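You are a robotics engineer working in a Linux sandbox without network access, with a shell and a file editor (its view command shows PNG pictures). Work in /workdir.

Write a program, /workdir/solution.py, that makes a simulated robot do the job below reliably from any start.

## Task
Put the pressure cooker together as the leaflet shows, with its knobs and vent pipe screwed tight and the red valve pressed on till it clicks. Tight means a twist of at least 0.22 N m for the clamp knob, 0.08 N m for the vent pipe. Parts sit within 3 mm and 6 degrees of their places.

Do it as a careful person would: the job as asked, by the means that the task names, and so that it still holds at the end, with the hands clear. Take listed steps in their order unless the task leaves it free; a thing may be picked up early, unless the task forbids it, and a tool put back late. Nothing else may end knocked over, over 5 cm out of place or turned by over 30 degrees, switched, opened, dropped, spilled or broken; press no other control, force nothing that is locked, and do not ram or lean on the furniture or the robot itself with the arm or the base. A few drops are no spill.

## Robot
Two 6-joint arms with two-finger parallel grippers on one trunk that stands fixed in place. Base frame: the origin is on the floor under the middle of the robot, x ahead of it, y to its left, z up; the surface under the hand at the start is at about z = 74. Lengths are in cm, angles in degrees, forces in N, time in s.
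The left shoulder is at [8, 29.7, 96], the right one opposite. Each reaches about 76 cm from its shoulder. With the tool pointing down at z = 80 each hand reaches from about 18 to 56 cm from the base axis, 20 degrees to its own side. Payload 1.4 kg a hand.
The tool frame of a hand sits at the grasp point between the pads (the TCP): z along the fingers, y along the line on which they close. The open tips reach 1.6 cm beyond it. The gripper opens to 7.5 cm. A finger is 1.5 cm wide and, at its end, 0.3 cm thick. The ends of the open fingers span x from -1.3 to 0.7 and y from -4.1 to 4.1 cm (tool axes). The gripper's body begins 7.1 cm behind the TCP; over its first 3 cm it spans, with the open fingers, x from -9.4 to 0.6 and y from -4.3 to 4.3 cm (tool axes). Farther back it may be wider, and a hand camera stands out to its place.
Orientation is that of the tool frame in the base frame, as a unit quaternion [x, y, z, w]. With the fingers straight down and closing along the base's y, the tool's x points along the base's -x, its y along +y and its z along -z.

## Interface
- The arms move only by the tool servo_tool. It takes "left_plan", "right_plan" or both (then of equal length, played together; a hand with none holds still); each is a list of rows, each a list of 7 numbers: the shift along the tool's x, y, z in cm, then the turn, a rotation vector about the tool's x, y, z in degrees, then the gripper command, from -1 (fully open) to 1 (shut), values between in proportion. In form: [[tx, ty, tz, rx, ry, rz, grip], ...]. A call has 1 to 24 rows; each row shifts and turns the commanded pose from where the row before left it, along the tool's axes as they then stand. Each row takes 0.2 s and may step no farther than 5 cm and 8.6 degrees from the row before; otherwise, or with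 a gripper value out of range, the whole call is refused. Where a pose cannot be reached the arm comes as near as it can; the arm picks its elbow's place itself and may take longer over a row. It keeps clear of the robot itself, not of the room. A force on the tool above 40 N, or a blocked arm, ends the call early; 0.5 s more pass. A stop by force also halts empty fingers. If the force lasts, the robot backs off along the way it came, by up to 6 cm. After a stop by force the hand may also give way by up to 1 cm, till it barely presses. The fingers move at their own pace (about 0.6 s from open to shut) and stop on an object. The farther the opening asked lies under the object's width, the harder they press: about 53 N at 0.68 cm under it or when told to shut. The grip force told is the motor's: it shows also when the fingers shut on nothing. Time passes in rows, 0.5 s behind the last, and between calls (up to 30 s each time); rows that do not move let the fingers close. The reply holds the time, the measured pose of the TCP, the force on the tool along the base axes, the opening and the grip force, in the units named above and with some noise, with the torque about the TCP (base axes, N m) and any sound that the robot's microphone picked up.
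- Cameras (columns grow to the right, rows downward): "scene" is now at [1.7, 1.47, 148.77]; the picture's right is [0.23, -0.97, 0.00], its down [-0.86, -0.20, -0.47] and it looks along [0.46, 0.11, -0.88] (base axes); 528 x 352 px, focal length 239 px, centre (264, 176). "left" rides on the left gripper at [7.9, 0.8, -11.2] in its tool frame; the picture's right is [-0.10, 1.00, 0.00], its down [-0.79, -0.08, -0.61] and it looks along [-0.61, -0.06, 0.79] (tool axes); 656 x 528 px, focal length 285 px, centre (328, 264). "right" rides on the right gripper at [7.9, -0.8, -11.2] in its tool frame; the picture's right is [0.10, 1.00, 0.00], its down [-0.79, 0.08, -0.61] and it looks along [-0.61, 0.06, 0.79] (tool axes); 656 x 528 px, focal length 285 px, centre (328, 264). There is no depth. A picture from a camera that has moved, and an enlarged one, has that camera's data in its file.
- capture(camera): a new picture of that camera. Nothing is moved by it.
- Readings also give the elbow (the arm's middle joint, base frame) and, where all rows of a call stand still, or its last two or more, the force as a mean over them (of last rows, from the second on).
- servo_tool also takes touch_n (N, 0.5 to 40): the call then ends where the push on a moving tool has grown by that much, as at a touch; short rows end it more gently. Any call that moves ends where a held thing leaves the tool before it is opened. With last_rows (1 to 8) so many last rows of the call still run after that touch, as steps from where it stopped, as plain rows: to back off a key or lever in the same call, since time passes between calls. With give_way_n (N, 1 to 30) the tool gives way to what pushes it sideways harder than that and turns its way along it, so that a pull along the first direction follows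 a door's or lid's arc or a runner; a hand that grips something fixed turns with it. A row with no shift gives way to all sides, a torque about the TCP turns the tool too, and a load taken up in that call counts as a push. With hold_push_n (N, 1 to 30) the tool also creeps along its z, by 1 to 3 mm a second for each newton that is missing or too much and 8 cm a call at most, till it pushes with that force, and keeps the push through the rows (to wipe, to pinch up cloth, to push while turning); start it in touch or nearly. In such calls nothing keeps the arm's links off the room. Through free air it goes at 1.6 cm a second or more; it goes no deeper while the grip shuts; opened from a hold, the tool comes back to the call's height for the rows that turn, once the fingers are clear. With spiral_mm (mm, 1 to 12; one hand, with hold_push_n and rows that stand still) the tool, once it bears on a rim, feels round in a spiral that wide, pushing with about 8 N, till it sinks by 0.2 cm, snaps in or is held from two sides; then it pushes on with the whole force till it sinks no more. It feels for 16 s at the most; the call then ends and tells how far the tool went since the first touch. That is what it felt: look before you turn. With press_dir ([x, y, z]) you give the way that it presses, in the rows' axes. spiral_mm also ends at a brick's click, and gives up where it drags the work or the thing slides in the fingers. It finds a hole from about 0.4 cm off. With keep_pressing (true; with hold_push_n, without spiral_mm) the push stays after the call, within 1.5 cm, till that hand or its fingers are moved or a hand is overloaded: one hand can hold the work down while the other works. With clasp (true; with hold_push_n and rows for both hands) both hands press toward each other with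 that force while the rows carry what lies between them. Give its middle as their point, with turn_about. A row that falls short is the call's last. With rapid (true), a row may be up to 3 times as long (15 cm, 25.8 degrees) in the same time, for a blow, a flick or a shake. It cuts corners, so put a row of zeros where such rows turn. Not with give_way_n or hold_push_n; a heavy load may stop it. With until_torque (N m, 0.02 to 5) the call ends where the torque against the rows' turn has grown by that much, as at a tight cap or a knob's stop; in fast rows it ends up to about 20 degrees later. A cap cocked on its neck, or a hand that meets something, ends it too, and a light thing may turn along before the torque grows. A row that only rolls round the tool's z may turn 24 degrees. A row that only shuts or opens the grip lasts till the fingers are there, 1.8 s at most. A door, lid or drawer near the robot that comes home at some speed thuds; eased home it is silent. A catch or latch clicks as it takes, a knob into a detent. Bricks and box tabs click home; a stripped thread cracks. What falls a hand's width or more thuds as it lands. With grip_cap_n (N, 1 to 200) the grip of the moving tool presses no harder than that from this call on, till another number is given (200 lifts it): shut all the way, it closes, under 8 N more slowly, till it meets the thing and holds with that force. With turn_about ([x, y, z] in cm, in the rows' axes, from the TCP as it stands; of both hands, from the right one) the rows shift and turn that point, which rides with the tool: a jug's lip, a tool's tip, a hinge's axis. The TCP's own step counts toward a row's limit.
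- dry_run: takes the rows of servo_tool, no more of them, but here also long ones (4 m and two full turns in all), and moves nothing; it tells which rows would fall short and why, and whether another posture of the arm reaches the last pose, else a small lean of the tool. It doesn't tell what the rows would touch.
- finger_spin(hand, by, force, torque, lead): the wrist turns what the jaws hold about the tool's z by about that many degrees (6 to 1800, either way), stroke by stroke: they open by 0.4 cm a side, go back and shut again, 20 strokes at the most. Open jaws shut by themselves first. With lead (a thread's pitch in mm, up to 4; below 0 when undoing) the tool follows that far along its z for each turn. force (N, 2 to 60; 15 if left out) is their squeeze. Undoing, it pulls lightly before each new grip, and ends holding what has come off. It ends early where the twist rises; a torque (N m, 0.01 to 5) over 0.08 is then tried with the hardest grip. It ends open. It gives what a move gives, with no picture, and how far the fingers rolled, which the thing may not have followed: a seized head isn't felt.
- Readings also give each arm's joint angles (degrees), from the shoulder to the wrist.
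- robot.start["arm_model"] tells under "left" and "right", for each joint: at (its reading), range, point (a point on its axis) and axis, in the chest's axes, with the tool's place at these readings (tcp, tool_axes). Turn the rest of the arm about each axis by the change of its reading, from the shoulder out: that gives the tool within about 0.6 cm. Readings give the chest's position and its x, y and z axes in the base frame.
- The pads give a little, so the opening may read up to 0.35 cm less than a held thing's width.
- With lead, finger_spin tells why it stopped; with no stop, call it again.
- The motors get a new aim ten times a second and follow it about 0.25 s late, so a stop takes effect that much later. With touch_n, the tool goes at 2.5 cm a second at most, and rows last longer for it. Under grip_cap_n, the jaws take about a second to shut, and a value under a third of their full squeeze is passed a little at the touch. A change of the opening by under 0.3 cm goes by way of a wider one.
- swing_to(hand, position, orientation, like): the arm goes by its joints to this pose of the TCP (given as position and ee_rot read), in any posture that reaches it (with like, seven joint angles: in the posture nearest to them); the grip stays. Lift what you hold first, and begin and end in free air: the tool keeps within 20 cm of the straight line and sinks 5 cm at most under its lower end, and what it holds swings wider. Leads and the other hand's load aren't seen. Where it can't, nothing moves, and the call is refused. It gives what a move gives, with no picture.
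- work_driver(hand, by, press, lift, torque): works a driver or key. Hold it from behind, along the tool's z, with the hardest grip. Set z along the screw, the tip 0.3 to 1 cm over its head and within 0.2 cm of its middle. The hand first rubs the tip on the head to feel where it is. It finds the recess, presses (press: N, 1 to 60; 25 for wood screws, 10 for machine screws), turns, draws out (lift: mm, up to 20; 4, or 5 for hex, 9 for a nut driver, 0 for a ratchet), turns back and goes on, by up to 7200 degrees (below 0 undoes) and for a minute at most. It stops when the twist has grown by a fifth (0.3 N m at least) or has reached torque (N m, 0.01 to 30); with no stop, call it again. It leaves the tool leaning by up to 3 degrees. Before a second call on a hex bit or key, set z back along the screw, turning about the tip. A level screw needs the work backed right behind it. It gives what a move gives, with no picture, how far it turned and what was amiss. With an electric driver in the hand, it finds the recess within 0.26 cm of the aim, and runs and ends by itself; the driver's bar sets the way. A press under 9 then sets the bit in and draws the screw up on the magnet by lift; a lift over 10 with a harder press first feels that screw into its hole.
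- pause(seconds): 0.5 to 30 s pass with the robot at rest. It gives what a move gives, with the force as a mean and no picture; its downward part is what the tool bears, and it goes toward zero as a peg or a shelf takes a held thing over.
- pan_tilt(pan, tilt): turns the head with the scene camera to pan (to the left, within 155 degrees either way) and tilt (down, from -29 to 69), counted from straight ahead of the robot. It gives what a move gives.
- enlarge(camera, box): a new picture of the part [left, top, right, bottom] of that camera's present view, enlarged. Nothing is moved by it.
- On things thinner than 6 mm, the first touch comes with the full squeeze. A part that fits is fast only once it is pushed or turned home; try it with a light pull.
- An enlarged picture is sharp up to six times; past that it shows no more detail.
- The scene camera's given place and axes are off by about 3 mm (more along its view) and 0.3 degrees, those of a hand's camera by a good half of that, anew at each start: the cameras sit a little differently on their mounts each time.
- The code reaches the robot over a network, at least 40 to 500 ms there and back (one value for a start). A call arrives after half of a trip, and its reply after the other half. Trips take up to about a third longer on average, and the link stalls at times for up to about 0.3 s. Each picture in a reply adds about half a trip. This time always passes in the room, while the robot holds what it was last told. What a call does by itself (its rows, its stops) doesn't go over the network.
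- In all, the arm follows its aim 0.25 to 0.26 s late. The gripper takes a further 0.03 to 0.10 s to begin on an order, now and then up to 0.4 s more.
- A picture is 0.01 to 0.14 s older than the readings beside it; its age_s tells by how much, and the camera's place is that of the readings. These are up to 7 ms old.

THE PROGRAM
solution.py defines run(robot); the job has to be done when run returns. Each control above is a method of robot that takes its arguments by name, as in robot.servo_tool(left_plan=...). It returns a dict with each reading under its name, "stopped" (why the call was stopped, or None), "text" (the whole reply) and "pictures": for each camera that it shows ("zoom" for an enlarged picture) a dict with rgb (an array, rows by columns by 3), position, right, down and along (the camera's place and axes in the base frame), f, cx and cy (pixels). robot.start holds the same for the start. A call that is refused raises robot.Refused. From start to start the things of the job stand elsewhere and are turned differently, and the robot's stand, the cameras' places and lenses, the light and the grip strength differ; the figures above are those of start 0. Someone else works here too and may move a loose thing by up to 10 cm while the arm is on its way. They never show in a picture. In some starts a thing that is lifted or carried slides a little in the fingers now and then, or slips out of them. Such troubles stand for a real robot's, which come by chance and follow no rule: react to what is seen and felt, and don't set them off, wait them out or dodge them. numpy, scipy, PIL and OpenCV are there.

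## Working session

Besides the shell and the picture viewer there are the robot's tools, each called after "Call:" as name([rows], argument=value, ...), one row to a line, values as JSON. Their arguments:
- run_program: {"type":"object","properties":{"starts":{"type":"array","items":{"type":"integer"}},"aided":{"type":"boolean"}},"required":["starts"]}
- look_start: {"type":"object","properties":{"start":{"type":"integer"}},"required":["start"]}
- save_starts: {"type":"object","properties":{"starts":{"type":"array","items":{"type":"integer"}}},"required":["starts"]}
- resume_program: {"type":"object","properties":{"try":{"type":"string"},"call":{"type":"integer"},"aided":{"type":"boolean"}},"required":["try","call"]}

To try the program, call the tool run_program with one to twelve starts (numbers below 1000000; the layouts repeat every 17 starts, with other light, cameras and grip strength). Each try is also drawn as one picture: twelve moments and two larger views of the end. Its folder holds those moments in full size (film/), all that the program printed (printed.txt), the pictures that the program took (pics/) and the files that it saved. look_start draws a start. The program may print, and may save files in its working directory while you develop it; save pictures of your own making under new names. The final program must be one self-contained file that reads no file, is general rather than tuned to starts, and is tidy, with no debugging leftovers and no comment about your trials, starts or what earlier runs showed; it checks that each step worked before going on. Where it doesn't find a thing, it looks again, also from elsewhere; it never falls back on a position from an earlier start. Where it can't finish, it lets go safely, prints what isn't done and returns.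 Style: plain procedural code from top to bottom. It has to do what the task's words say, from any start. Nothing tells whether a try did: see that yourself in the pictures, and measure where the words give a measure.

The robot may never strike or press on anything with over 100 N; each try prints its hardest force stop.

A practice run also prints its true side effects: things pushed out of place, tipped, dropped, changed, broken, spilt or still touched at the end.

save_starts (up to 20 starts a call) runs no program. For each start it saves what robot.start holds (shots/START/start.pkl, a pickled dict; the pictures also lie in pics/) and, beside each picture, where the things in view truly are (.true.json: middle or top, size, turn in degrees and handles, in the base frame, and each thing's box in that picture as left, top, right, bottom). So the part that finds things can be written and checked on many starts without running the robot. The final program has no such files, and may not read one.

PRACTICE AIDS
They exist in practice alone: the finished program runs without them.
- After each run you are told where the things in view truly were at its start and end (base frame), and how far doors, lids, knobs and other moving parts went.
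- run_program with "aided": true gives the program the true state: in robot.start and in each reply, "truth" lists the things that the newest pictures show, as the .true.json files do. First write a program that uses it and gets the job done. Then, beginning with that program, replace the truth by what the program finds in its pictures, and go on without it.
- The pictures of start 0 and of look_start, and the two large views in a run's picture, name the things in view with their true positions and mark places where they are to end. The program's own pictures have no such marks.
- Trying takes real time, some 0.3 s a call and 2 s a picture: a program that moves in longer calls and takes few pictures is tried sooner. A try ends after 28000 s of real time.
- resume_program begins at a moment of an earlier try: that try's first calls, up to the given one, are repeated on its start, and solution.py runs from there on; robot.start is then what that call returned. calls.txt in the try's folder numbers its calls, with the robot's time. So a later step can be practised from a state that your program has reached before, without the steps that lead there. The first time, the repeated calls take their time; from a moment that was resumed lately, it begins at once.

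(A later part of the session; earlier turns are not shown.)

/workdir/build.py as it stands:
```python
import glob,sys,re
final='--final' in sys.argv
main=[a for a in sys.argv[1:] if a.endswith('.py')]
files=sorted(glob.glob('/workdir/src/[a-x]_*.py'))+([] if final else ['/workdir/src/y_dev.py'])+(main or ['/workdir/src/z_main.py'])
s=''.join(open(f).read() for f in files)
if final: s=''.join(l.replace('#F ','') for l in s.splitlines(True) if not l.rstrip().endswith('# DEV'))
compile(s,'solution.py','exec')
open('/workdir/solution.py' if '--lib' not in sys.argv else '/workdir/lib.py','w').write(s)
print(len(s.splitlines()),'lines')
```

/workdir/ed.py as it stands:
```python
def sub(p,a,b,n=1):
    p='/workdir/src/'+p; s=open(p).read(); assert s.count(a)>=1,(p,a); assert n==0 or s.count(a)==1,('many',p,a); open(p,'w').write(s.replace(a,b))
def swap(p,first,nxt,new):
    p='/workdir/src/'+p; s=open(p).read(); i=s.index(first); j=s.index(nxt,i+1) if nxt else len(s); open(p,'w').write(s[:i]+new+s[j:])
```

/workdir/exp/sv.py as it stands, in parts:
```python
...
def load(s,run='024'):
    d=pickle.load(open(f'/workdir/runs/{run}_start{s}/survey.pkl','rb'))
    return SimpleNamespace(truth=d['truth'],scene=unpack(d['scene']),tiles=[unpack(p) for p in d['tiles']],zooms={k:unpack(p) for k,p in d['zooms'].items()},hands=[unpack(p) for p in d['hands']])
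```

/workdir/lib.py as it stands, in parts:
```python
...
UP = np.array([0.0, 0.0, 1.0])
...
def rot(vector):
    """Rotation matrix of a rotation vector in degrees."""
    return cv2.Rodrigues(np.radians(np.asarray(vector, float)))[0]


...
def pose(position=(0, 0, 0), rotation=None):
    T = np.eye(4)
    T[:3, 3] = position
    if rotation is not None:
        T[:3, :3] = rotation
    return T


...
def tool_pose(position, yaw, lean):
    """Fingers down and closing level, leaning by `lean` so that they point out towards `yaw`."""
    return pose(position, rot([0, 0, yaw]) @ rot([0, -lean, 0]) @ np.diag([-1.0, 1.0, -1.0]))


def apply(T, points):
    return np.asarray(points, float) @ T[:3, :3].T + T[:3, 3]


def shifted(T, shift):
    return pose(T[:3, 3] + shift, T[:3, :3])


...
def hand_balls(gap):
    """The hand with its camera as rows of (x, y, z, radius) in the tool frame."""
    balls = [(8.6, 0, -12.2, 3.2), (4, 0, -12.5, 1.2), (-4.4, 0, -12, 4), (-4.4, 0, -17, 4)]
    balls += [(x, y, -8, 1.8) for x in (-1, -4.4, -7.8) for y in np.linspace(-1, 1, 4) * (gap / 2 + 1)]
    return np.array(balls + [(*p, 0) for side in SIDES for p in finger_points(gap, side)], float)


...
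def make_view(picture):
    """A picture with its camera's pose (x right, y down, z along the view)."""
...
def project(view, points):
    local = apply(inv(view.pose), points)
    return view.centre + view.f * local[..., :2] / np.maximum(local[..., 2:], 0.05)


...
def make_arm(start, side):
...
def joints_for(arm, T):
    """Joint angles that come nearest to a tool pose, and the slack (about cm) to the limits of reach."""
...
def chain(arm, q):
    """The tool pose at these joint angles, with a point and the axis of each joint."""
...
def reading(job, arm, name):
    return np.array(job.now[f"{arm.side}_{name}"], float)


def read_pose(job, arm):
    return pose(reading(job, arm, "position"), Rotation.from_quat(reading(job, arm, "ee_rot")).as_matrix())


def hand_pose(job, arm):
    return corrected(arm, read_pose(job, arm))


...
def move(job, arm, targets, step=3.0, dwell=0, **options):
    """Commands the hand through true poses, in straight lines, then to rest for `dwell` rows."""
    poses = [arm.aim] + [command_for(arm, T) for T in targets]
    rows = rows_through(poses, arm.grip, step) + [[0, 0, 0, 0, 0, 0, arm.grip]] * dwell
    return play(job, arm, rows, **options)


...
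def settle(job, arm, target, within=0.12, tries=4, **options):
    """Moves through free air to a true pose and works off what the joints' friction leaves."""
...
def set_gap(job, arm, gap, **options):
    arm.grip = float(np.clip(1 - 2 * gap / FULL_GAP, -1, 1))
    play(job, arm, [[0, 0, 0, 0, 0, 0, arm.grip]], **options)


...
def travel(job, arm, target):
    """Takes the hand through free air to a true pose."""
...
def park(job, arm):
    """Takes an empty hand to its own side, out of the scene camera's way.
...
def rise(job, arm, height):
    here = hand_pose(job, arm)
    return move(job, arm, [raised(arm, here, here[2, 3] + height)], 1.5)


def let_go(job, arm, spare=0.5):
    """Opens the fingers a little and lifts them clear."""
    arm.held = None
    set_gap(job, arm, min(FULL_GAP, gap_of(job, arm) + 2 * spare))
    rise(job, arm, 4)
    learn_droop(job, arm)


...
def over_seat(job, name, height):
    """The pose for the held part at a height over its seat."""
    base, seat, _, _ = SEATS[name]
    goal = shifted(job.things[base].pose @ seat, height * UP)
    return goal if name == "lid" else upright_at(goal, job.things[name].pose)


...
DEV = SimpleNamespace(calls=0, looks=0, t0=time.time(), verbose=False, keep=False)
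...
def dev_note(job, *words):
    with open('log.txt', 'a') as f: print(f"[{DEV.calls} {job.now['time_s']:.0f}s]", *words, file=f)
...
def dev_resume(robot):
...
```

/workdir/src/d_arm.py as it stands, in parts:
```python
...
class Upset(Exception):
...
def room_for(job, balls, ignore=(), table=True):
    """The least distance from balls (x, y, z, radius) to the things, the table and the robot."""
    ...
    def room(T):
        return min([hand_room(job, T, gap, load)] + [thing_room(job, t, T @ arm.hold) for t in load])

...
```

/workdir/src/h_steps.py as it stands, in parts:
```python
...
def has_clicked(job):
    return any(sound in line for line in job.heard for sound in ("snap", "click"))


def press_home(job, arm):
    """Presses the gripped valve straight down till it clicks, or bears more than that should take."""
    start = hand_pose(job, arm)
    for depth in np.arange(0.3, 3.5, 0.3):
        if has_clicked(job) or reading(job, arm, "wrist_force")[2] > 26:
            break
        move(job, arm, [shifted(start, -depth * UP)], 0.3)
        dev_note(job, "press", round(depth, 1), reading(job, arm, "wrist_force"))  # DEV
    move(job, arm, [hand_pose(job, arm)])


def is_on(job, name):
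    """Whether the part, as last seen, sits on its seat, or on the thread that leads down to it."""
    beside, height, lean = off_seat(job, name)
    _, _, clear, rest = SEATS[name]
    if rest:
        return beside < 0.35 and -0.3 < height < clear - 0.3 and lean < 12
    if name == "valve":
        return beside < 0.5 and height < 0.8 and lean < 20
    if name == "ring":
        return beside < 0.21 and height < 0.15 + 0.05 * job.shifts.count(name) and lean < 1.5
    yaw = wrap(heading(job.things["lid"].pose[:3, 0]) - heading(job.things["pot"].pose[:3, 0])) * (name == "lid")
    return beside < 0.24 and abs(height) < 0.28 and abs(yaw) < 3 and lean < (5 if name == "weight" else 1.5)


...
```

View /tmp/m.png

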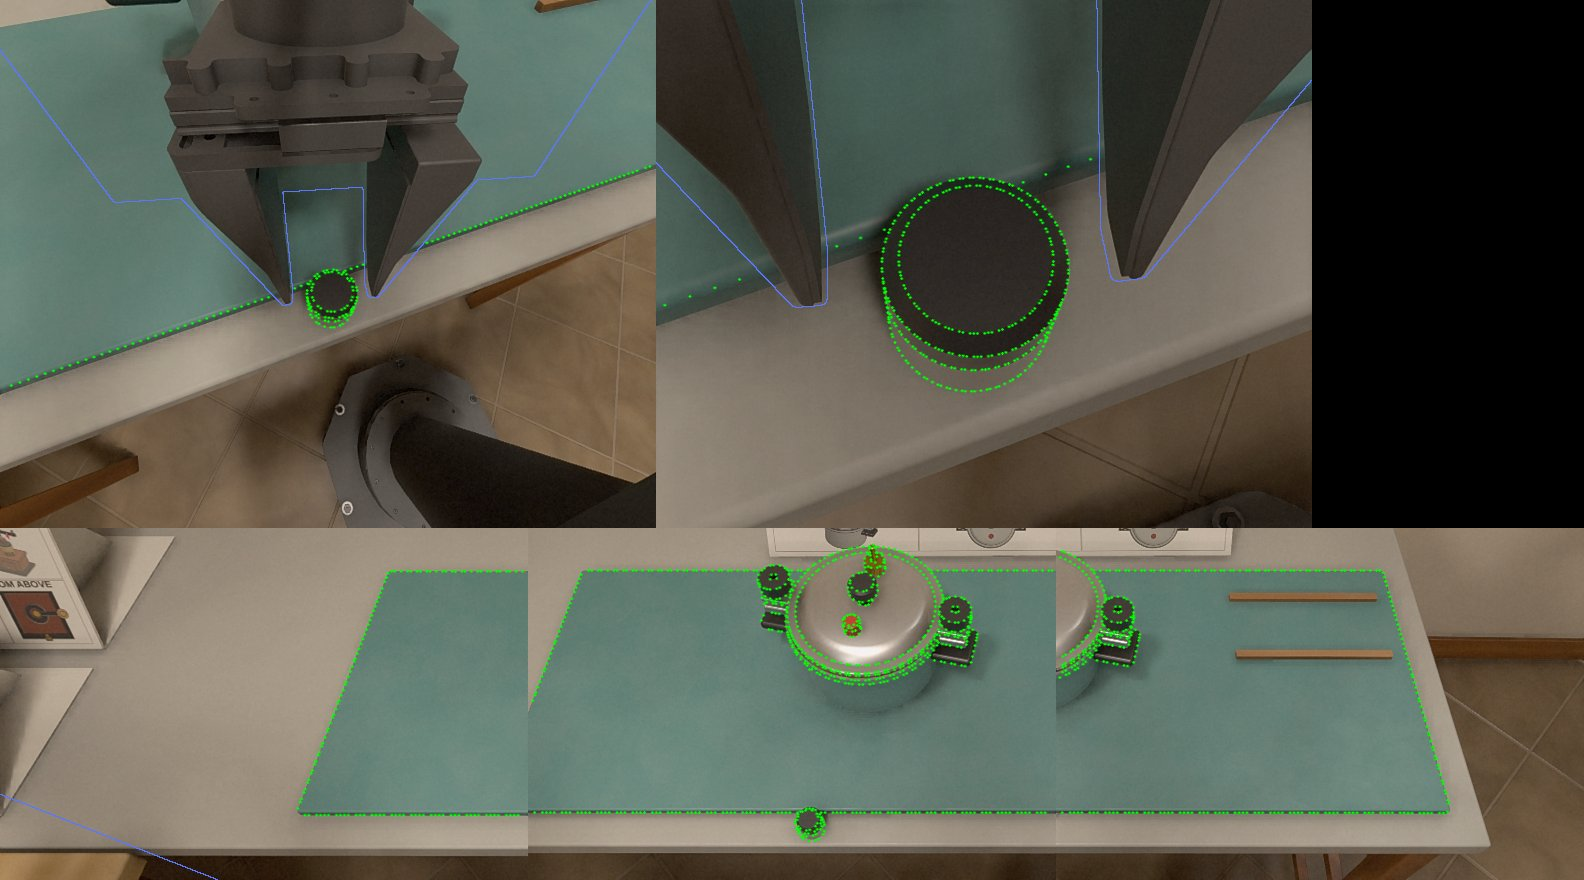

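```bash
cd /workdir; python3 build.py --lib; python3 build.py; cat > /tmp/t.py <<'E'
import sys; sys.path.insert(0,'/workdir')
from lib import *
import json
arm=SimpleNamespace(foot=np.array([8,29.7,96.0]),sign=1,side='left')
st=pickle.load(open('/workdir/shots/6/start.pkl','rb'))
arm=make_arm(st,'left'); print(arm.foot)
print(st['arm_model']['left'])
for p in ([27.2,15.04,81.33],[27.27,15.09,78.87],[27.1,15.1,76.3],[28.67,13.97,76.89]):
    T=pose(p,rot([2,14.88,-14.92])@tool_pose((0,0,0),0,0)[:3,:3])
    q,s=joints_for(arm,T); print(q,s); print(chain(arm,q)[1]); print('cam',apply(T,[8.6,0,-12.2]))
E
python3 /tmp/t.py; cat runs/033_start516/pics/738_left.json; cat src/a_geom.py | sed -n 1,105p
```

```text
2189 lines
2189 lines
[ 6.01 29.99 96.01]
{'at': [11.57, 7.43, 0.0, 89.43, 83.06, 90.24, 11.27], 'range': [[-148.0, 173.0], [-88.0, 118.0], [0.0, 0.0], [2.0, 175.0], [-88.0, 88.0], [2.0, 178.0], [-118.0, 118.0]], 'point': [[6.0, 30.0, -4.09], [7.96, 29.6, 0.0], [7.96, 29.6, 0.0], [11.31, 28.91, 26.18], [35.84, 23.89, 29.21], [39.72, 23.09, 21.82], [35.86, 23.9, 18.28]], 'axis': [[0.0, 0.0, -1.0], [0.2006, 0.9797, 0.0], [0.0, 0.0, 0.0], [0.2006, 0.9797, 0.0], [0.2006, 0.9797, 0.0], [0.9797, -0.2006, 0.0015], [-0.0023, -0.0038, 1.0]], 'slides': [False, False, False, False, False, False, False], 'tcp': [31.49, 23.97, 5.17], 'tool_axes': [[-1.0, 0.0053, -0.0023], [0.0053, 1.0, 0.0038], [0.0023, 0.0038, -1.0]]}
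[-30.26  31.33 109.27  53.87   3.86 -14.76] 8.531284831740912
[[  6.01  29.99  96.01]
 [  7.74  28.98  96.01]
 [ 19.59  22.06 118.56]
 [ 37.03  11.89 103.43]
 [ 35.44  12.82  96.28]
 [ 35.44  12.82  96.28]]
cam [22.22 16.37 95.34]
[-30.13  34.79 110.48  49.22   3.83 -14.64] 9.695516257051516
[[  6.01  29.99  96.01]
 [  7.74  28.99  96.01]
 [ 20.77  21.43 117.69]
 [ 37.11  11.94 100.97]
 [ 35.51  12.87  93.82]
 [ 35.51  12.87  93.82]]
cam [22.29 16.42 92.88]
[-30.26  38.45 111.75  44.28   3.86 -14.76] 10.930971470954454
[[  6.01  29.99  96.01]
 [  7.74  28.98  96.01]
 [ 21.92  20.71 116.69]
 [ 36.93  11.95  98.4 ]
 [ 35.34  12.88  91.25]
 [ 35.34  12.88  91.25]]
cam [22.12 16.43 90.31]
[-30.55  40.54 105.84  48.09   3.93 -15.05] 9.978652319414248
[[  6.01  29.99  96.01]
 [  7.73  28.97  96.01]
 [ 22.51  20.25 116.07]
 [ 38.5   10.81  98.99]
 [ 36.91  11.75  91.84]
 [ 36.91  11.75  91.84]]
cam [23.69 15.3  90.9 ]
{"position": [23.86, 31.91, 93.59], "right": [-0.0283, 0.9996, 0.0028], "down": [0.75, 0.0194, 0.6612], "along": [0.6609, 0.0209, -0.7502], "f": 284.9, "cx": 328.0, "cy": 264.0, "age_s": 0.031}"""Assembles the pressure cooker: basket, ring, lid, clamp knobs, vent pipe, valve, weight.

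Lengths are in cm and angles in degrees unless a name says otherwise.  Poses are 4x4 matrices.
Things are found by fitting the edges of simple solid models to the camera pictures.
"""
import re
from functools import lru_cache
from types import SimpleNamespace

import cv2
import numpy as np
from numpy.linalg import inv
from scipy.spatial.transform import Rotation

UP = np.array([0.0, 0.0, 1.0])


# ---------------------------------------------------------------- geometry

def unit(v):
    v = np.asarray(v, float)
    return v / (np.linalg.norm(v, axis=-1, keepdims=True) + 1e-12)


def norm(v):
    return float(np.linalg.norm(v))


def wrap(angle, period=360):
    return (angle + period / 2) % period - period / 2


def heading(v):
    return float(np.degrees(np.arctan2(v[1], v[0])))


def toward(angle):
    return np.array([np.cos(np.radians(angle)), np.sin(np.radians(angle)), 0.0])


def angle_between(a, b):
    return float(np.degrees(np.arccos(np.clip(unit(a) @ unit(b), -1, 1))))


def rot(vector):
    """Rotation matrix of a rotation vector in degrees."""
    return cv2.Rodrigues(np.radians(np.asarray(vector, float)))[0]


def rotvec(matrix):
    return Rotation.from_matrix(matrix[:3, :3]).as_rotvec(degrees=True)


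def turn_onto(a, b):
    """The shortest rotation vector that takes direction a to direction b."""
    axis = np.cross(a, b)
    return unit(axis if norm(axis) > 1e-9 else [1, 0, 0]) * angle_between(a, b)


def pose(position=(0, 0, 0), rotation=None):
    T = np.eye(4)
    T[:3, 3] = position
    if rotation is not None:
        T[:3, :3] = rotation
    return T


def level_pose(position, yaw=0.0):
    return pose(position, rot([0, 0, yaw]))


def tool_pose(position, yaw, lean):
    """Fingers down and closing level, leaning by `lean` so that they point out towards `yaw`."""
    return pose(position, rot([0, 0, yaw]) @ rot([0, -lean, 0]) @ np.diag([-1.0, 1.0, -1.0]))


def apply(T, points):
    return np.asarray(points, float) @ T[:3, :3].T + T[:3, 3]


def shifted(T, shift):
    return pose(T[:3, 3] + shift, T[:3, :3])


def turned(T, vector, about=None):
    about = T[:3, 3] if about is None else np.asarray(about, float)
    R = rot(vector)
    return pose(about + R @ (T[:3, 3] - about), R @ T[:3, :3])


def twisted(T, twist):
    """A pose shifted by the first three numbers and turned by the last three (radians)."""
    return shifted(turned(T, np.degrees(twist[3:])), twist[:3])


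def twist_between(A, B):
    return np.r_[B[:3, 3] - A[:3, 3], np.radians(rotvec(B @ inv(A)))]


def blend(A, B, t):
    return twisted(A, t * twist_between(A, B))


def lean_of(T):
    return angle_between(T[:3, 2], UP)
```

```bash
cd /workdir; python3 - <<'E'
import cv2,numpy as np
a=cv2.imread('runs/033_start516/film/09_1027s.png');b=cv2.imread('runs/033_start516/film/04_222s.png');print(a.shape)
cv2.imwrite('/tmp/m.png',np.hstack([a,b]))
E
grep -n "hand_room\|hand_balls" src/[a-z]_*.py
```

```text
(400, 640, 3)
src/b_models.py:147:def hand_balls(gap):
src/d_arm.py:210:def hand_room(job, T, gap, ignore=()):
src/d_arm.py:211:    balls = hand_balls(gap)
src/d_arm.py:247:        return min([hand_room(job, T, gap, load)] + [thing_room(job, t, T @ arm.hold) for t in load])
src/f_hand.py:27:    balls = hand_balls(gap)
src/f_hand.py:40:    balls = hand_balls(gap)
src/h_steps.py:63:    free = next((d for d in np.arange(0, 6, 0.05) if hand_room(job, shifted(hook, d * forward), 0) < 0.05), 3.5)
```

View /tmp/m.png

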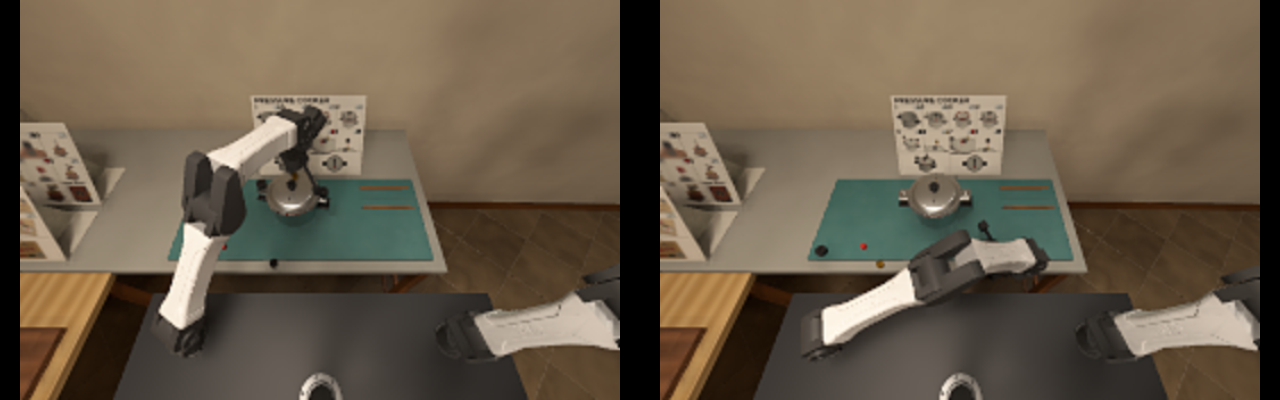

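```bash
cd /workdir; ls runs/033_start516/cp_*; cat > exp/w1.py <<'E'


def run(robot):
    job = dev_resume(robot)
    L, R = job.arms["left"], job.arms["right"]
    for a in (L, R):
        a.held = None; a.aim = read_pose(job, a); a.droop = np.zeros(6)
    L.grip = 1.0
    def tell(what):
        job.now = {**job.now, **robot.capture(camera="left")}
        print(what, reading(job, L, 'position'), reading(job, L, 'wrist_force'), [(o['name'].split()[-1], o['centre'], o.get('foot_top_z'), o['tilt']) for o in job.now['truth'] if o['name'].split()[-1] in ('valve', 'lid', 'pot')])
    tell('start')
    start = hand_pose(job, L)
    for d in (0.9, 1.5, 1.8, 2.1, 2.4, 2.7, 3.0):
        move(job, L, [shifted(start, -d * UP)], 0.3); f = reading(job, L, 'wrist_force')[2]; tell(d)
        if f > 24: break
    move(job, L, [hand_pose(job, L)]); tell('relaxed')
    let_go(job, L); tell('let go')
    job.things['valve'].pose = over_seat(job, 'valve', 0); job.things['valve'].on = job.things['lid']
    park(job, L)
    set_gap(job, L, 4.16)
    O = rot([2, 14.88, -14.92]) @ tool_pose((0, 0, 0), 0, 0)[:3, :3]
    travel(job, L, pose([27.2, 15.04, 83], O))
    travel(job, R, tool_pose([27, -8, 92], 55, 45))
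    for z in (83, 80, 79, 78):
        settle(job, L, pose([27.2, 15.04, z], O), touch_n=8)
        print(z, job.now['text'])
        p = robot.capture(camera='right')['pictures']['right']
        pickle.dump((p, job.now['text'], hand_pose(job, L), reading(job, L, 'joint angles')), open(f'side_{z}.pkl', 'wb'))
    rise(job, L, 5)
E
python3 build.py exp/w1.py; grep -n CHECKPOINT runs/033_start516/log.txt | tail -3
```

```text
runs/033_start516/cp_129.pkl
runs/033_start516/cp_158.pkl
runs/033_start516/cp_193.pkl
runs/033_start516/cp_241.pkl
runs/033_start516/cp_25.pkl
runs/033_start516/cp_312.pkl
runs/033_start516/cp_452.pkl
runs/033_start516/cp_496.pkl
runs/033_start516/cp_520.pkl
runs/033_start516/cp_548.pkl
runs/033_start516/cp_587.pkl
runs/033_start516/cp_64.pkl
runs/033_start516/cp_676.pkl
runs/033_start516/cp_686.pkl
runs/033_start516/cp_731.pkl
runs/033_start516/cp_746.pkl
runs/033_start516/cp_97.pkl
2189 lines
356:[686 1191s] === CHECKPOINT 686
389:[731 1243s] === CHECKPOINT 731
404:[746 1274s] === CHECKPOINT 746
```

```bash
cd /workdir; echo /workdir/runs/033_start516/cp_731.pkl > resume.txt; sed -n 715,722p runs/033_start516/calls.txt
```

```text
715 1225.2 s servo_tool
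716 1226.2 s servo_tool
717 1227.1 s servo_tool
718 1228.1 s servo_tool
719 1229.1 s servo_tool
720 1230.3 s servo_tool
721 1232.3 s servo_tool
722 1233.7 s servo_tool
```

Call:
resume_program(try="033_start516", call=719, aided=true)

```text
start 516: the program ran to its end; ended at 1267 s after 28 calls; force stops 0; side effects: none; picture: runs/034_start516/film.png
truly, at the start (base frame, cm): pressure cooker pot middle [48.0, 8.6, 81.5], turned -90.0 degrees; steamer basket middle [37.0, -13.4, 79.1], turned -90.0 degrees; sealing ring middle [53.5, -25.4, 76.4], turned -90.0 degrees; pressure cooker lid middle [52.5, 37.1, 77.9], turned -90.0 degrees; pressure weight middle [27.5, 15.1, 75.4], turned 175.0 degrees; clamp knob middle [31.3, 45.5, 76.5], turned 147.0 degrees; clamp knob middle [27.6, 34.7, 75.6], turned 125.0 degrees; vent pipe middle [27.4, 26.1, 76.0], turned -28.0 degrees; safety valve middle [33.1, 32.4, 76.1], turned 123.0 degrees; draining board middle [46.0, 6.6, 75.0], turned -90.0 degrees
truly, at the end (base frame, cm): pressure cooker pot middle [48.9, 9.6, 81.5], turned -102.0 degrees; sealing ring middle [48.9, 9.6, 85.1], turned -118.0 degrees; pressure cooker lid middle [48.9, 9.5, 87.6], turned -103.0 degrees; pressure weight middle [27.5, 15.1, 75.4], turned 175.0 degrees; clamp knob middle [46.6, -0.6, 87.3], turned -58.0 degrees; clamp knob middle [51.1, 19.8, 87.3], turned -52.0 degrees; vent pipe middle [53.2, 8.6, 89.3], turned -114.0 degrees; safety valve middle [44.6, 10.5, 88.1], turned 137.0 degrees; draining board middle [46.0, 6.6, 75.0], turned -90.0 degrees
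 [0.0, 0.0, 1.0]]
head pan, tilt: [0.1, 56.1]
80 time_s: 1257.5
left_position: [27.6, 15.02, 80.23]
left_ee_rot: [0.131, 0.981, 0.013, -0.145]
left_wrist_force: [-0.7, 0.2, 0.6]
left_wrist_torque: [0.0, 0.0, -0.01]
left_finger_gap: 4.16
left_grasp_force: 0.0
left_joint angles: [29.4, 34.9, 0.0, 107.2, 53.9, 85.2, 13.5]
left_elbow: [20.9, 21.6, 117.7]
right_position: [27.18, -7.1, 93.41]
right_ee_rot: [-0.41, 0.815, 0.19, 0.362]
right_wrist_force: [-0.2, 0.1, 1.1]
right_wrist_torque: [0.0, -0.04, 0.01]
right_finger_gap: 4.46
right_grasp_force: 0.1
right_joint angles: [44.0, -21.5, 0.0, 143.3, 10.3, 82.3, -6.0]
right_elbow: [0.5, -35.3, 120.6]
left joints allow a turn about the tool's z of: [140.0, -100.0]
chest position: [-0.01, 0.01, 96.02]
chest axes: [[1.0, 0.0, 0.0], [0.0, 1.0, 0.0], [0.0, 0.0, 1.0]]
head pan, tilt: [0.1, 56.1]
79 time_s: 1260.2
left_position: [27.54, 15.05, 79.29]
left_ee_rot: [0.131, 0.981, 0.013, -0.146]
left_wrist_force: [-0.1, 0.4, -0.8]
left_wrist_torque: [0.06, 0.03, 0.02]
left_finger_gap: 4.16
left_grasp_force: 0.0
left_joint angles: [29.4, 36.2, 0.0, 107.7, 52.2, 85.2, 13.6]
left_elbow: [21.29, 21.4, 117.3]
right_position: [27.18, -7.11, 93.4]
right_ee_rot: [-0.41, 0.816, 0.19, 0.362]
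right_wrist_force: [-0.3, 0.3, 0.4]
right_wrist_torque: [0.0, 0.01, -0.02]
right_finger_gap: 4.46
right_grasp_force: 0.1
right_joint angles: [44.0, -21.5, 0.0, 143.4, 10.3, 82.3, -6.0]
right_elbow: [0.5, -35.3, 120.6]
left joints allow a turn about the tool's z of: [140.0, -100.0]
chest position: [-0.01, 0.01, 96.02]
chest axes: [[1.0, 0.0, 0.0], [0.0, 1.0, 0.0], [0.0, 0.0, 1.0]]
head pan, tilt: [0.1, 56.1]
78 time_s: 1264.9
left_position: [27.71, 14.9, 78.35]
left_ee_rot: [0.129, 0.981, 0.014, -0.143]
left_wrist_force: [-1.8, 0.2, 2.5]
left_wrist_torque: [-0.02, 0.03, 0.01]
left_finger_gap: 4.16
left_grasp_force: 0.1
left_joint angles: [29.6, 37.5, 0.0, 107.9, 50.4, 85.3, 14.0]
left_elbow: [21.7, 21.1, 116.91]
right_position: [27.17, -7.11, 93.39]
right_ee_rot: [-0.41, 0.816, 0.19, 0.362]
right_wrist_force: [0.2, 1.0, -0.8]
right_wrist_torque: [0.0, -0.01, 0.02]
right_finger_gap: 4.46
right_grasp_force: 0.1
right_joint angles: [44.0, -21.5, 0.0, 143.4, 10.3, 82.3, -6.0]
right_elbow: [0.5, -35.3, 120.6]
left joints allow a turn about the tool's z of: [140.0, -100.0]
the left forearm leant on something, up to 16 N
chest position: [-0.05, 0.01, 96.02]
chest axes: [[1.0, 0.0, 0.0005], [0.0, 1.0, 0.0], [-0.0005, 0.0, 1.0]]
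head pan, tilt: [0.1, 56.1]
```

```bash
cd /workdir; head -12 runs/034_start516/printed.txt | cut -c1-330; cat > /tmp/t.py <<'E'
import sys; sys.path.insert(0,'/workdir')
from lib import *
st=pickle.load(open('/workdir/shots/6/start.pkl','rb'))
arm=make_arm(st,'left')
ims=[]
for z in (83,78):
    p,text,T,q=pickle.load(open(f'/workdir/runs/034_start516/side_{z}.pkl','rb'))
    v=make_view(p); im=(255*(p['rgb']/255.)**.6).astype(np.uint8).copy()
    _,pts,ax=chain(arm,joints_for(arm,T)[0])
    for P in list(pts[2:5])+[T[:3,3]]+[pts[4]-s*ax[4] for s in (4,8,12)]:
        u=project(v,P); cv2.circle(im,(int(u[0]),int(u[1])),3,(255,0,0),-1)
    for b in hand_balls(4.16):
        if b[3]>0:
            P=apply(T,b[:3]); u=project(v,P); r=b[3]*v.f/((P-v.pose[:3,3])@v.pose[:3,2]); cv2.circle(im,(int(u[0]),int(u[1])),int(r),(0,255,0),1)
    ims.append(im[::-1,::-1])
cv2.imwrite('/tmp/m.png',cv2.resize(np.hstack(ims)[...,::-1],None,fx=1.4,fy=1.4,interpolation=cv2.INTER_CUBIC))
E
python3 /tmp/t.py
```

```text
start [44.27 10.75 89.56] [-0.8  0.1  8.5] [('pot', [48.8, 9.6, 81.5], [75.2, 87.8], 0), ('lid', [48.9, 9.5, 87.6], [84.9, 90.4], 0), ('valve', [44.6, 10.5, 88.4], [87.4, 89.3], 0)]
0.9 [44.27 10.82 89.09] [ 0.  -0.6 21.2] [('pot', [48.8, 9.6, 81.5], [75.2, 87.8], 0), ('lid', [48.9, 9.5, 87.6], [84.9, 90.4], 0), ('valve', [44.6, 10.5, 88.0], [87.1, 89.0], 0)]
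1.5 [44.12 10.91 88.87] [-0.5  0.  25.4] [('pot', [48.8, 9.6, 81.5], [75.2, 87.8], 0), ('lid', [48.9, 9.5, 87.6], [84.9, 90.4], 0), ('valve', [44.6, 10.5, 88.0], [87.1, 89.0], 0)]
relaxed [44.25 10.87 89.13] [ 1.  -1.7 18.3] [('pot', [48.8, 9.6, 81.5], [75.2, 87.8], 0), ('lid', [48.9, 9.5, 87.6], [84.9, 90.4], 0), ('valve', [44.6, 10.5, 88.0], [87.1, 89.0], 1)]
let go [44.37 10.74 92.52] [-0.9  0.5 -0.9] [('pot', [48.8, 9.6, 81.5], [75.2, 87.8], 0), ('lid', [48.9, 9.5, 87.6], [84.9, 90.4], 0), ('valve', [44.6, 10.5, 88.0], [87.1, 89.0], 2)]
83 time_s: 1254.1
left_position: [27.62, 15.12, 83.4]
left_ee_rot: [0.131, 0.981, 0.012, -0.144]
left_wrist_force: [-0.9, -0.2, 1.0]
left_wrist_torque: [0.0, 0.02, -0.02]
left_finger_gap: 4.16
left_grasp_force: 0.0
```

View /tmp/m.png

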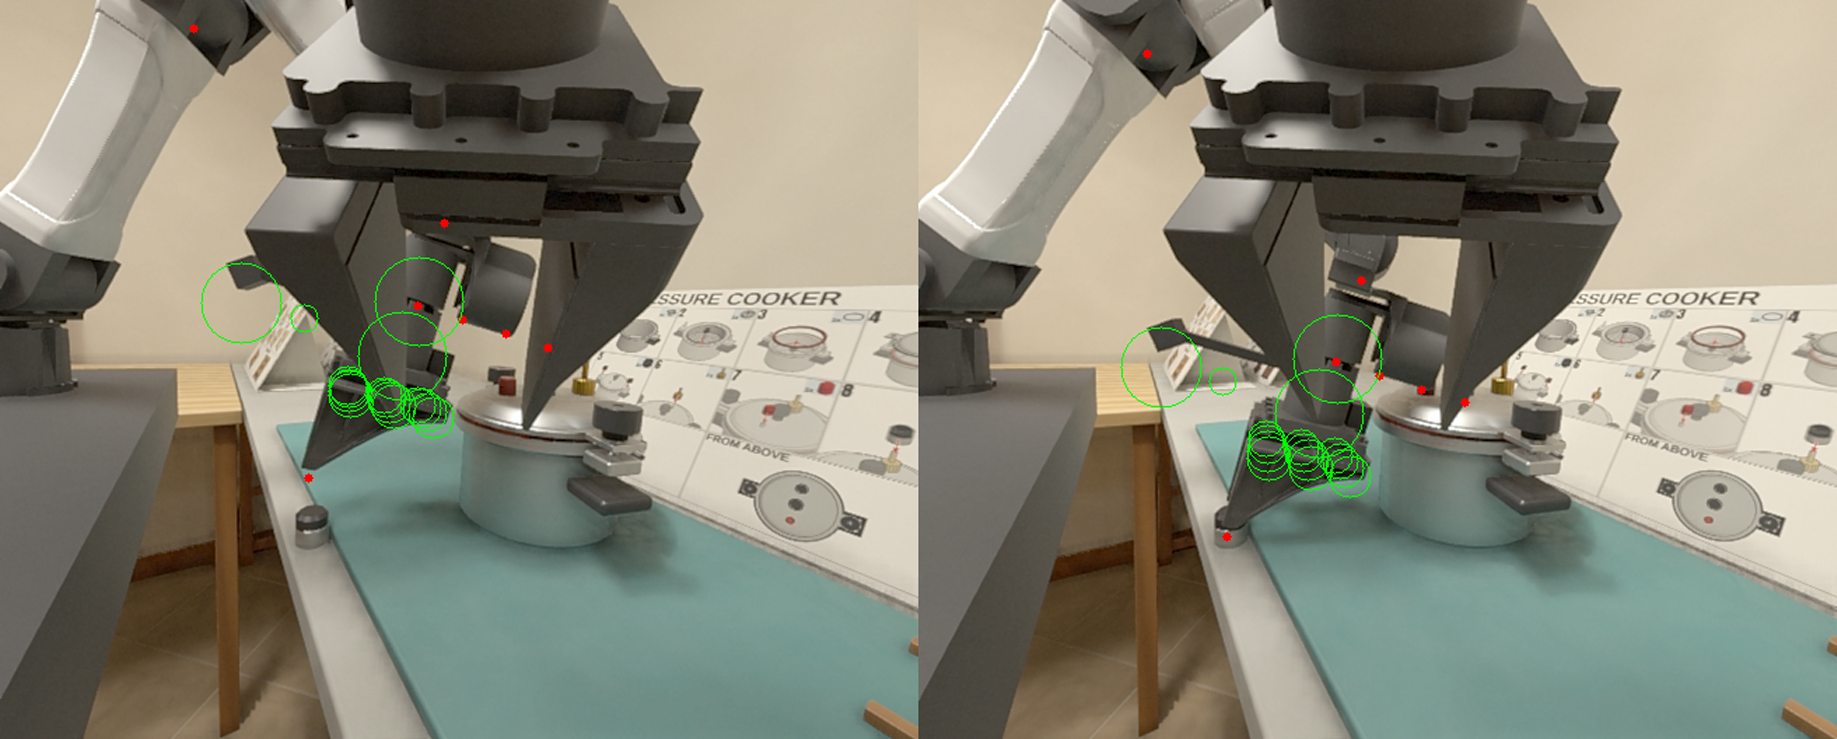

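```bash
cd /workdir; cat ed.py; python3 - <<'E'
from ed import *
sub('d_arm.py','''def hand_room(job, T, gap, ignore=()):
    balls = hand_balls(gap)
    return room_for(job, np.c_[apply(T, balls[:, :3]), balls[:, 3]], ignore)
''','''def balls_at(arm, T, gap):
    """The hand at a pose, and the motor that stands out from its wrist, as balls in the room."""
    balls = hand_balls(gap)
    _, points, axes = chain(arm, joints_for(arm, T)[0])
    motor = [(*(points[4] - out * axes[4]), 3.4) for out in (5.5, 8)]
    return np.vstack([np.c_[apply(T, balls[:, :3]), balls[:, 3]], motor])


def hand_room(job, arm, T, gap, ignore=()):
    return room_for(job, balls_at(arm, T, gap), ignore)
''')
sub('d_arm.py','hand_room(job, T, gap, load)','hand_room(job, arm, T, gap, load)')
sub('f_hand.py','''    balls = hand_balls(gap)
    balls = np.c_[apply(T, balls[:, :3]), balls[:, 3]]
''','''    balls = balls_at(arm, T, gap)
''')
sub('h_steps.py','''    free = next((d for d in np.arange(0, 6, 0.05) if hand_room(job, shifted(hook, d * forward), 0) < 0.05), 3.5)
''','''    free = next((d for d in np.arange(0, 6, 0.05) if hand_room(job, arm, shifted(hook, d * forward), 0) < 0.05), 3.5)
''')
swap('h_steps.py','def press_home','def is_on','''def press_home(job, arm):
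    """Presses the gripped valve down till it clicks and a little on, unless it bears more than that should take."""
    start, steps_clicked = hand_pose(job, arm), 0
    for depth in np.arange(0.3, 4.4, 0.3):
        if steps_clicked > 3 or reading(job, arm, "wrist_force")[2] > (20 if steps_clicked > 1 else 26):
            break
        move(job, arm, [shifted(start, -depth * UP)], 0.3)
        steps_clicked += has_clicked(job)
        dev_note(job, "press", round(depth, 1), reading(job, arm, "wrist_force"))  # DEV
    move(job, arm, [hand_pose(job, arm)])


''')
E
cat exp/tight.py; python3 exp/tight.py 033 | cut -c1-220
```

```text
def sub(p,a,b,n=1):
    p='/workdir/src/'+p; s=open(p).read(); assert s.count(a)>=1,(p,a); assert n==0 or s.count(a)==1,('many',p,a); open(p,'w').write(s.replace(a,b))
def swap(p,first,nxt,new):
    p='/workdir/src/'+p; s=open(p).read(); i=s.index(first); j=s.index(nxt,i+1) if nxt else len(s); open(p,'w').write(s[:i]+new+s[j:])
import sys,re,glob,ast,os
for d in sorted(glob.glob(f'/workdir/runs/{sys.argv[1]}_start*')):
    f=d+'/log.txt' if os.path.exists(d+'/log.txt') else d+'/printed.txt'
    L=open(f).read().splitlines(); out=[]; last=None; ev=[]
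    for l in L:
        m=re.search(r'stroke (\w+ \w+) (\d+) off \[\s*(\S+)\s+(\S+)\s+(\S+)\s*\] pot \[.*?\] (\S+)(?:.*rel yaw (\S+))?',l)
        if m: last=[m[1],int(m[2]),float(m[4]),float(m[6]),m[7],[],'']; ev.append(last)
        m=re.search(r'creep (\d+) (\S+)',l)
        if m: last[5].append(f'{m[1]}:{float(m[2])*100:.0f}')
        if 'torque grew' in l and last: last[6]='STOP'
    print(d.split('_')[-1])
    for e in ev:
        if e[5]: print('   ',e[0][:5],e[1],'h',e[2],'pot',e[3],'rel',e[4],' '.join(e[5]))
    fin=[l for l in L if l.startswith('FINAL')]
    if fin:
        T=ast.literal_eval(fin[0][6:fin[0].index(' real')]); p=[t for t in T if t[0]=='pot']
        if p: print('    end rel',[(t[0][0]+('L' if t[1][1]>p[0][1][1] else 'R'),round((t[2]-p[0][2]+180)%360-180)) for t in T if t[0] in('knob','pipe')],'pot',p[0][2]+90)
start510
    right 2228 h 0.12 pot -3.1 rel None 3:11 9:23 12:30 15:33 18:35 21:43
    left  2163 h -0.04 pot -7.8 rel None 3:21 6:23 9:29 12:34 15:45
    right 2246 h 0.03 pot -9.8 rel None 3:27 6:40 9:49
    vent  1083 h 0.15 pot -14.1 rel None 3:16 6:16 9:17 12:51
start511
    right 2257 h 0.13 pot -5.4 rel None 3:21 6:32 9:31 12:33 15:33 18:42
    left  2239 h 0.18 pot -9.9 rel None 3:9 9:12 15:11 21:10 27:20 30:23 33:25 36:27 39:25 42:37 45:37
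    right 2271 h 0.02 pot -15.2 rel None 3:28 6:43
    vent  1078 h 0.18 pot -17.4 rel None 3:9 9:13 12:25 15:37
start513
    right 2234 h 0.18 pot -1.4 rel None 3:11 9:22 12:23 15:39 18:38
    left  2259 h 0.18 pot -5.2 rel None 3:13 9:18 15:14 21:21 24:18 30:20 33:32 36:22 39:24 42:23 45:18 51:21 54:30 57:27 60:29 63:32 66:35 69:37
    right 2249 h 0.11 pot -8.1 rel None 3:33 6:31 9:38 12:52
    vent  1096 h 0.17 pot -12.6 rel None 3:10 9:15 12:46
start516
    right 2221 h 0.07 pot -1.0 rel None 3:13 9:31 12:25 15:35 18:35
    left  2198 h 0.12 pot -3.6 rel None 3:27 6:44
    right 2236 h 0.0 pot -4.6 rel None 3:34 6:41 9:53
    vent  1081 h 0.2 pot -9.1 rel None 3:10 9:31 12:38
start517
    right 2225 h -0.04 pot -1.1 rel None 3:5 9:13 15:29 18:28 21:32 24:41 27:53
    left  2128 h 0.06 pot -4.1 rel None 3:11 9:15 15:13 21:13 27:21 30:19 36:17 42:21 45:15 51:21 54:27 57:26 60:24 63:22 66:29 69:47
    right 2248 h -0.04 pot -5.6 rel None 3:36 6:37
    vent  1131 h 0.14 pot -8.1 rel None 3:11 9:10 15:20 18:39
start520
    right 2218 h 0.07 pot -2.3 rel None 3:20 6:26 9:29 12:32 15:35 18:41
    left  2194 h -0.02 pot -6.7 rel None 3:17 9:40 12:38
    right 2232 h -0.02 pot -9.6 rel None 3:31 6:47
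    vent  1078 h 0.16 pot -11.5 rel None 3:10 9:29 12:26
start521
    right 2222 h 0.08 pot -1.2 rel None 3:14 9:20 12:27 15:27 18:35 21:33 24:39
    left  2163 h 0.05 pot -6.5 rel None 3:18 9:35 12:46
    right 2242 h 0.04 pot -11.8 rel None 3:29 6:39 9:39
    vent  1084 h 0.19 pot -13.3 rel None 3:11 9:14 12:40
start522
    right 2216 h 0.12 pot -0.9 rel None 3:20 6:21 9:19 15:39 18:36
    left  2148 h 0.2 pot -1.2 rel None 3:10 9:19 15:25 18:26 21:31 24:44
    right 2230 h 0.01 pot -2.6 rel None 3:24 6:41 9:37
    vent  1081 h 0.22 pot -6.6 rel None 3:10 9:28 12:23 15:17 18:15 21:25 24:40
start523
    right 2234 h 0.13 pot -1.5 rel None 3:14 9:21 12:34 15:32 18:29 21:36 24:14 30:39
    left  2251 h 0.05 pot -6.8 rel None 3:17 9:14 15:12 21:20 24:23 27:26 30:26 33:19 39:25 42:45
    right 2260 h 0.05 pot -9.5 rel None 3:38 6:50
    vent  1085 h 0.22 pot -11.2 rel None 3:15 6:16 9:20 12:41
start524
    right 2218 h -0.08 pot 0.2 rel None 3:6 9:20 12:27 15:23 18:28 21:35 24:40
    left  2151 h 0.0 pot -3.2 rel None 3:-3 9:17 15:16 21:27 24:36 27:39
    right 2239 h -0.07 pot -7.4 rel None 3:39 6:36
    vent  1080 h 0.13 pot -9.1 rel None 3:15 6:17 9:16 12:15 15:44
start526
    right 2228 h 0.02 pot 0.4 rel None 3:11 9:17 15:18 21:6 27:44
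    left  2181 h -0.08 pot -3.4 rel None 3:18 9:22 12:32 15:37 18:41
    right 2251 h -0.0 pot -12.2 rel None 3:16 9:46
    vent  1078 h 0.12 pot -16.3 rel None 3:9 9:13 12:23 15:45
start534
    right 2222 h 0.02 pot -4.5 rel None 3:0 9:0 15:34 18:45
    left  2172 h -0.04 pot -6.1 rel None 3:11 9:15 15:25 18:38 21:40
    right 2238 h -0.02 pot -8.8 rel None 3:23 6:38 9:16 15:55
    vent  1134 h 0.12 pot -13.7 rel None 3:10 9:29 12:32
```

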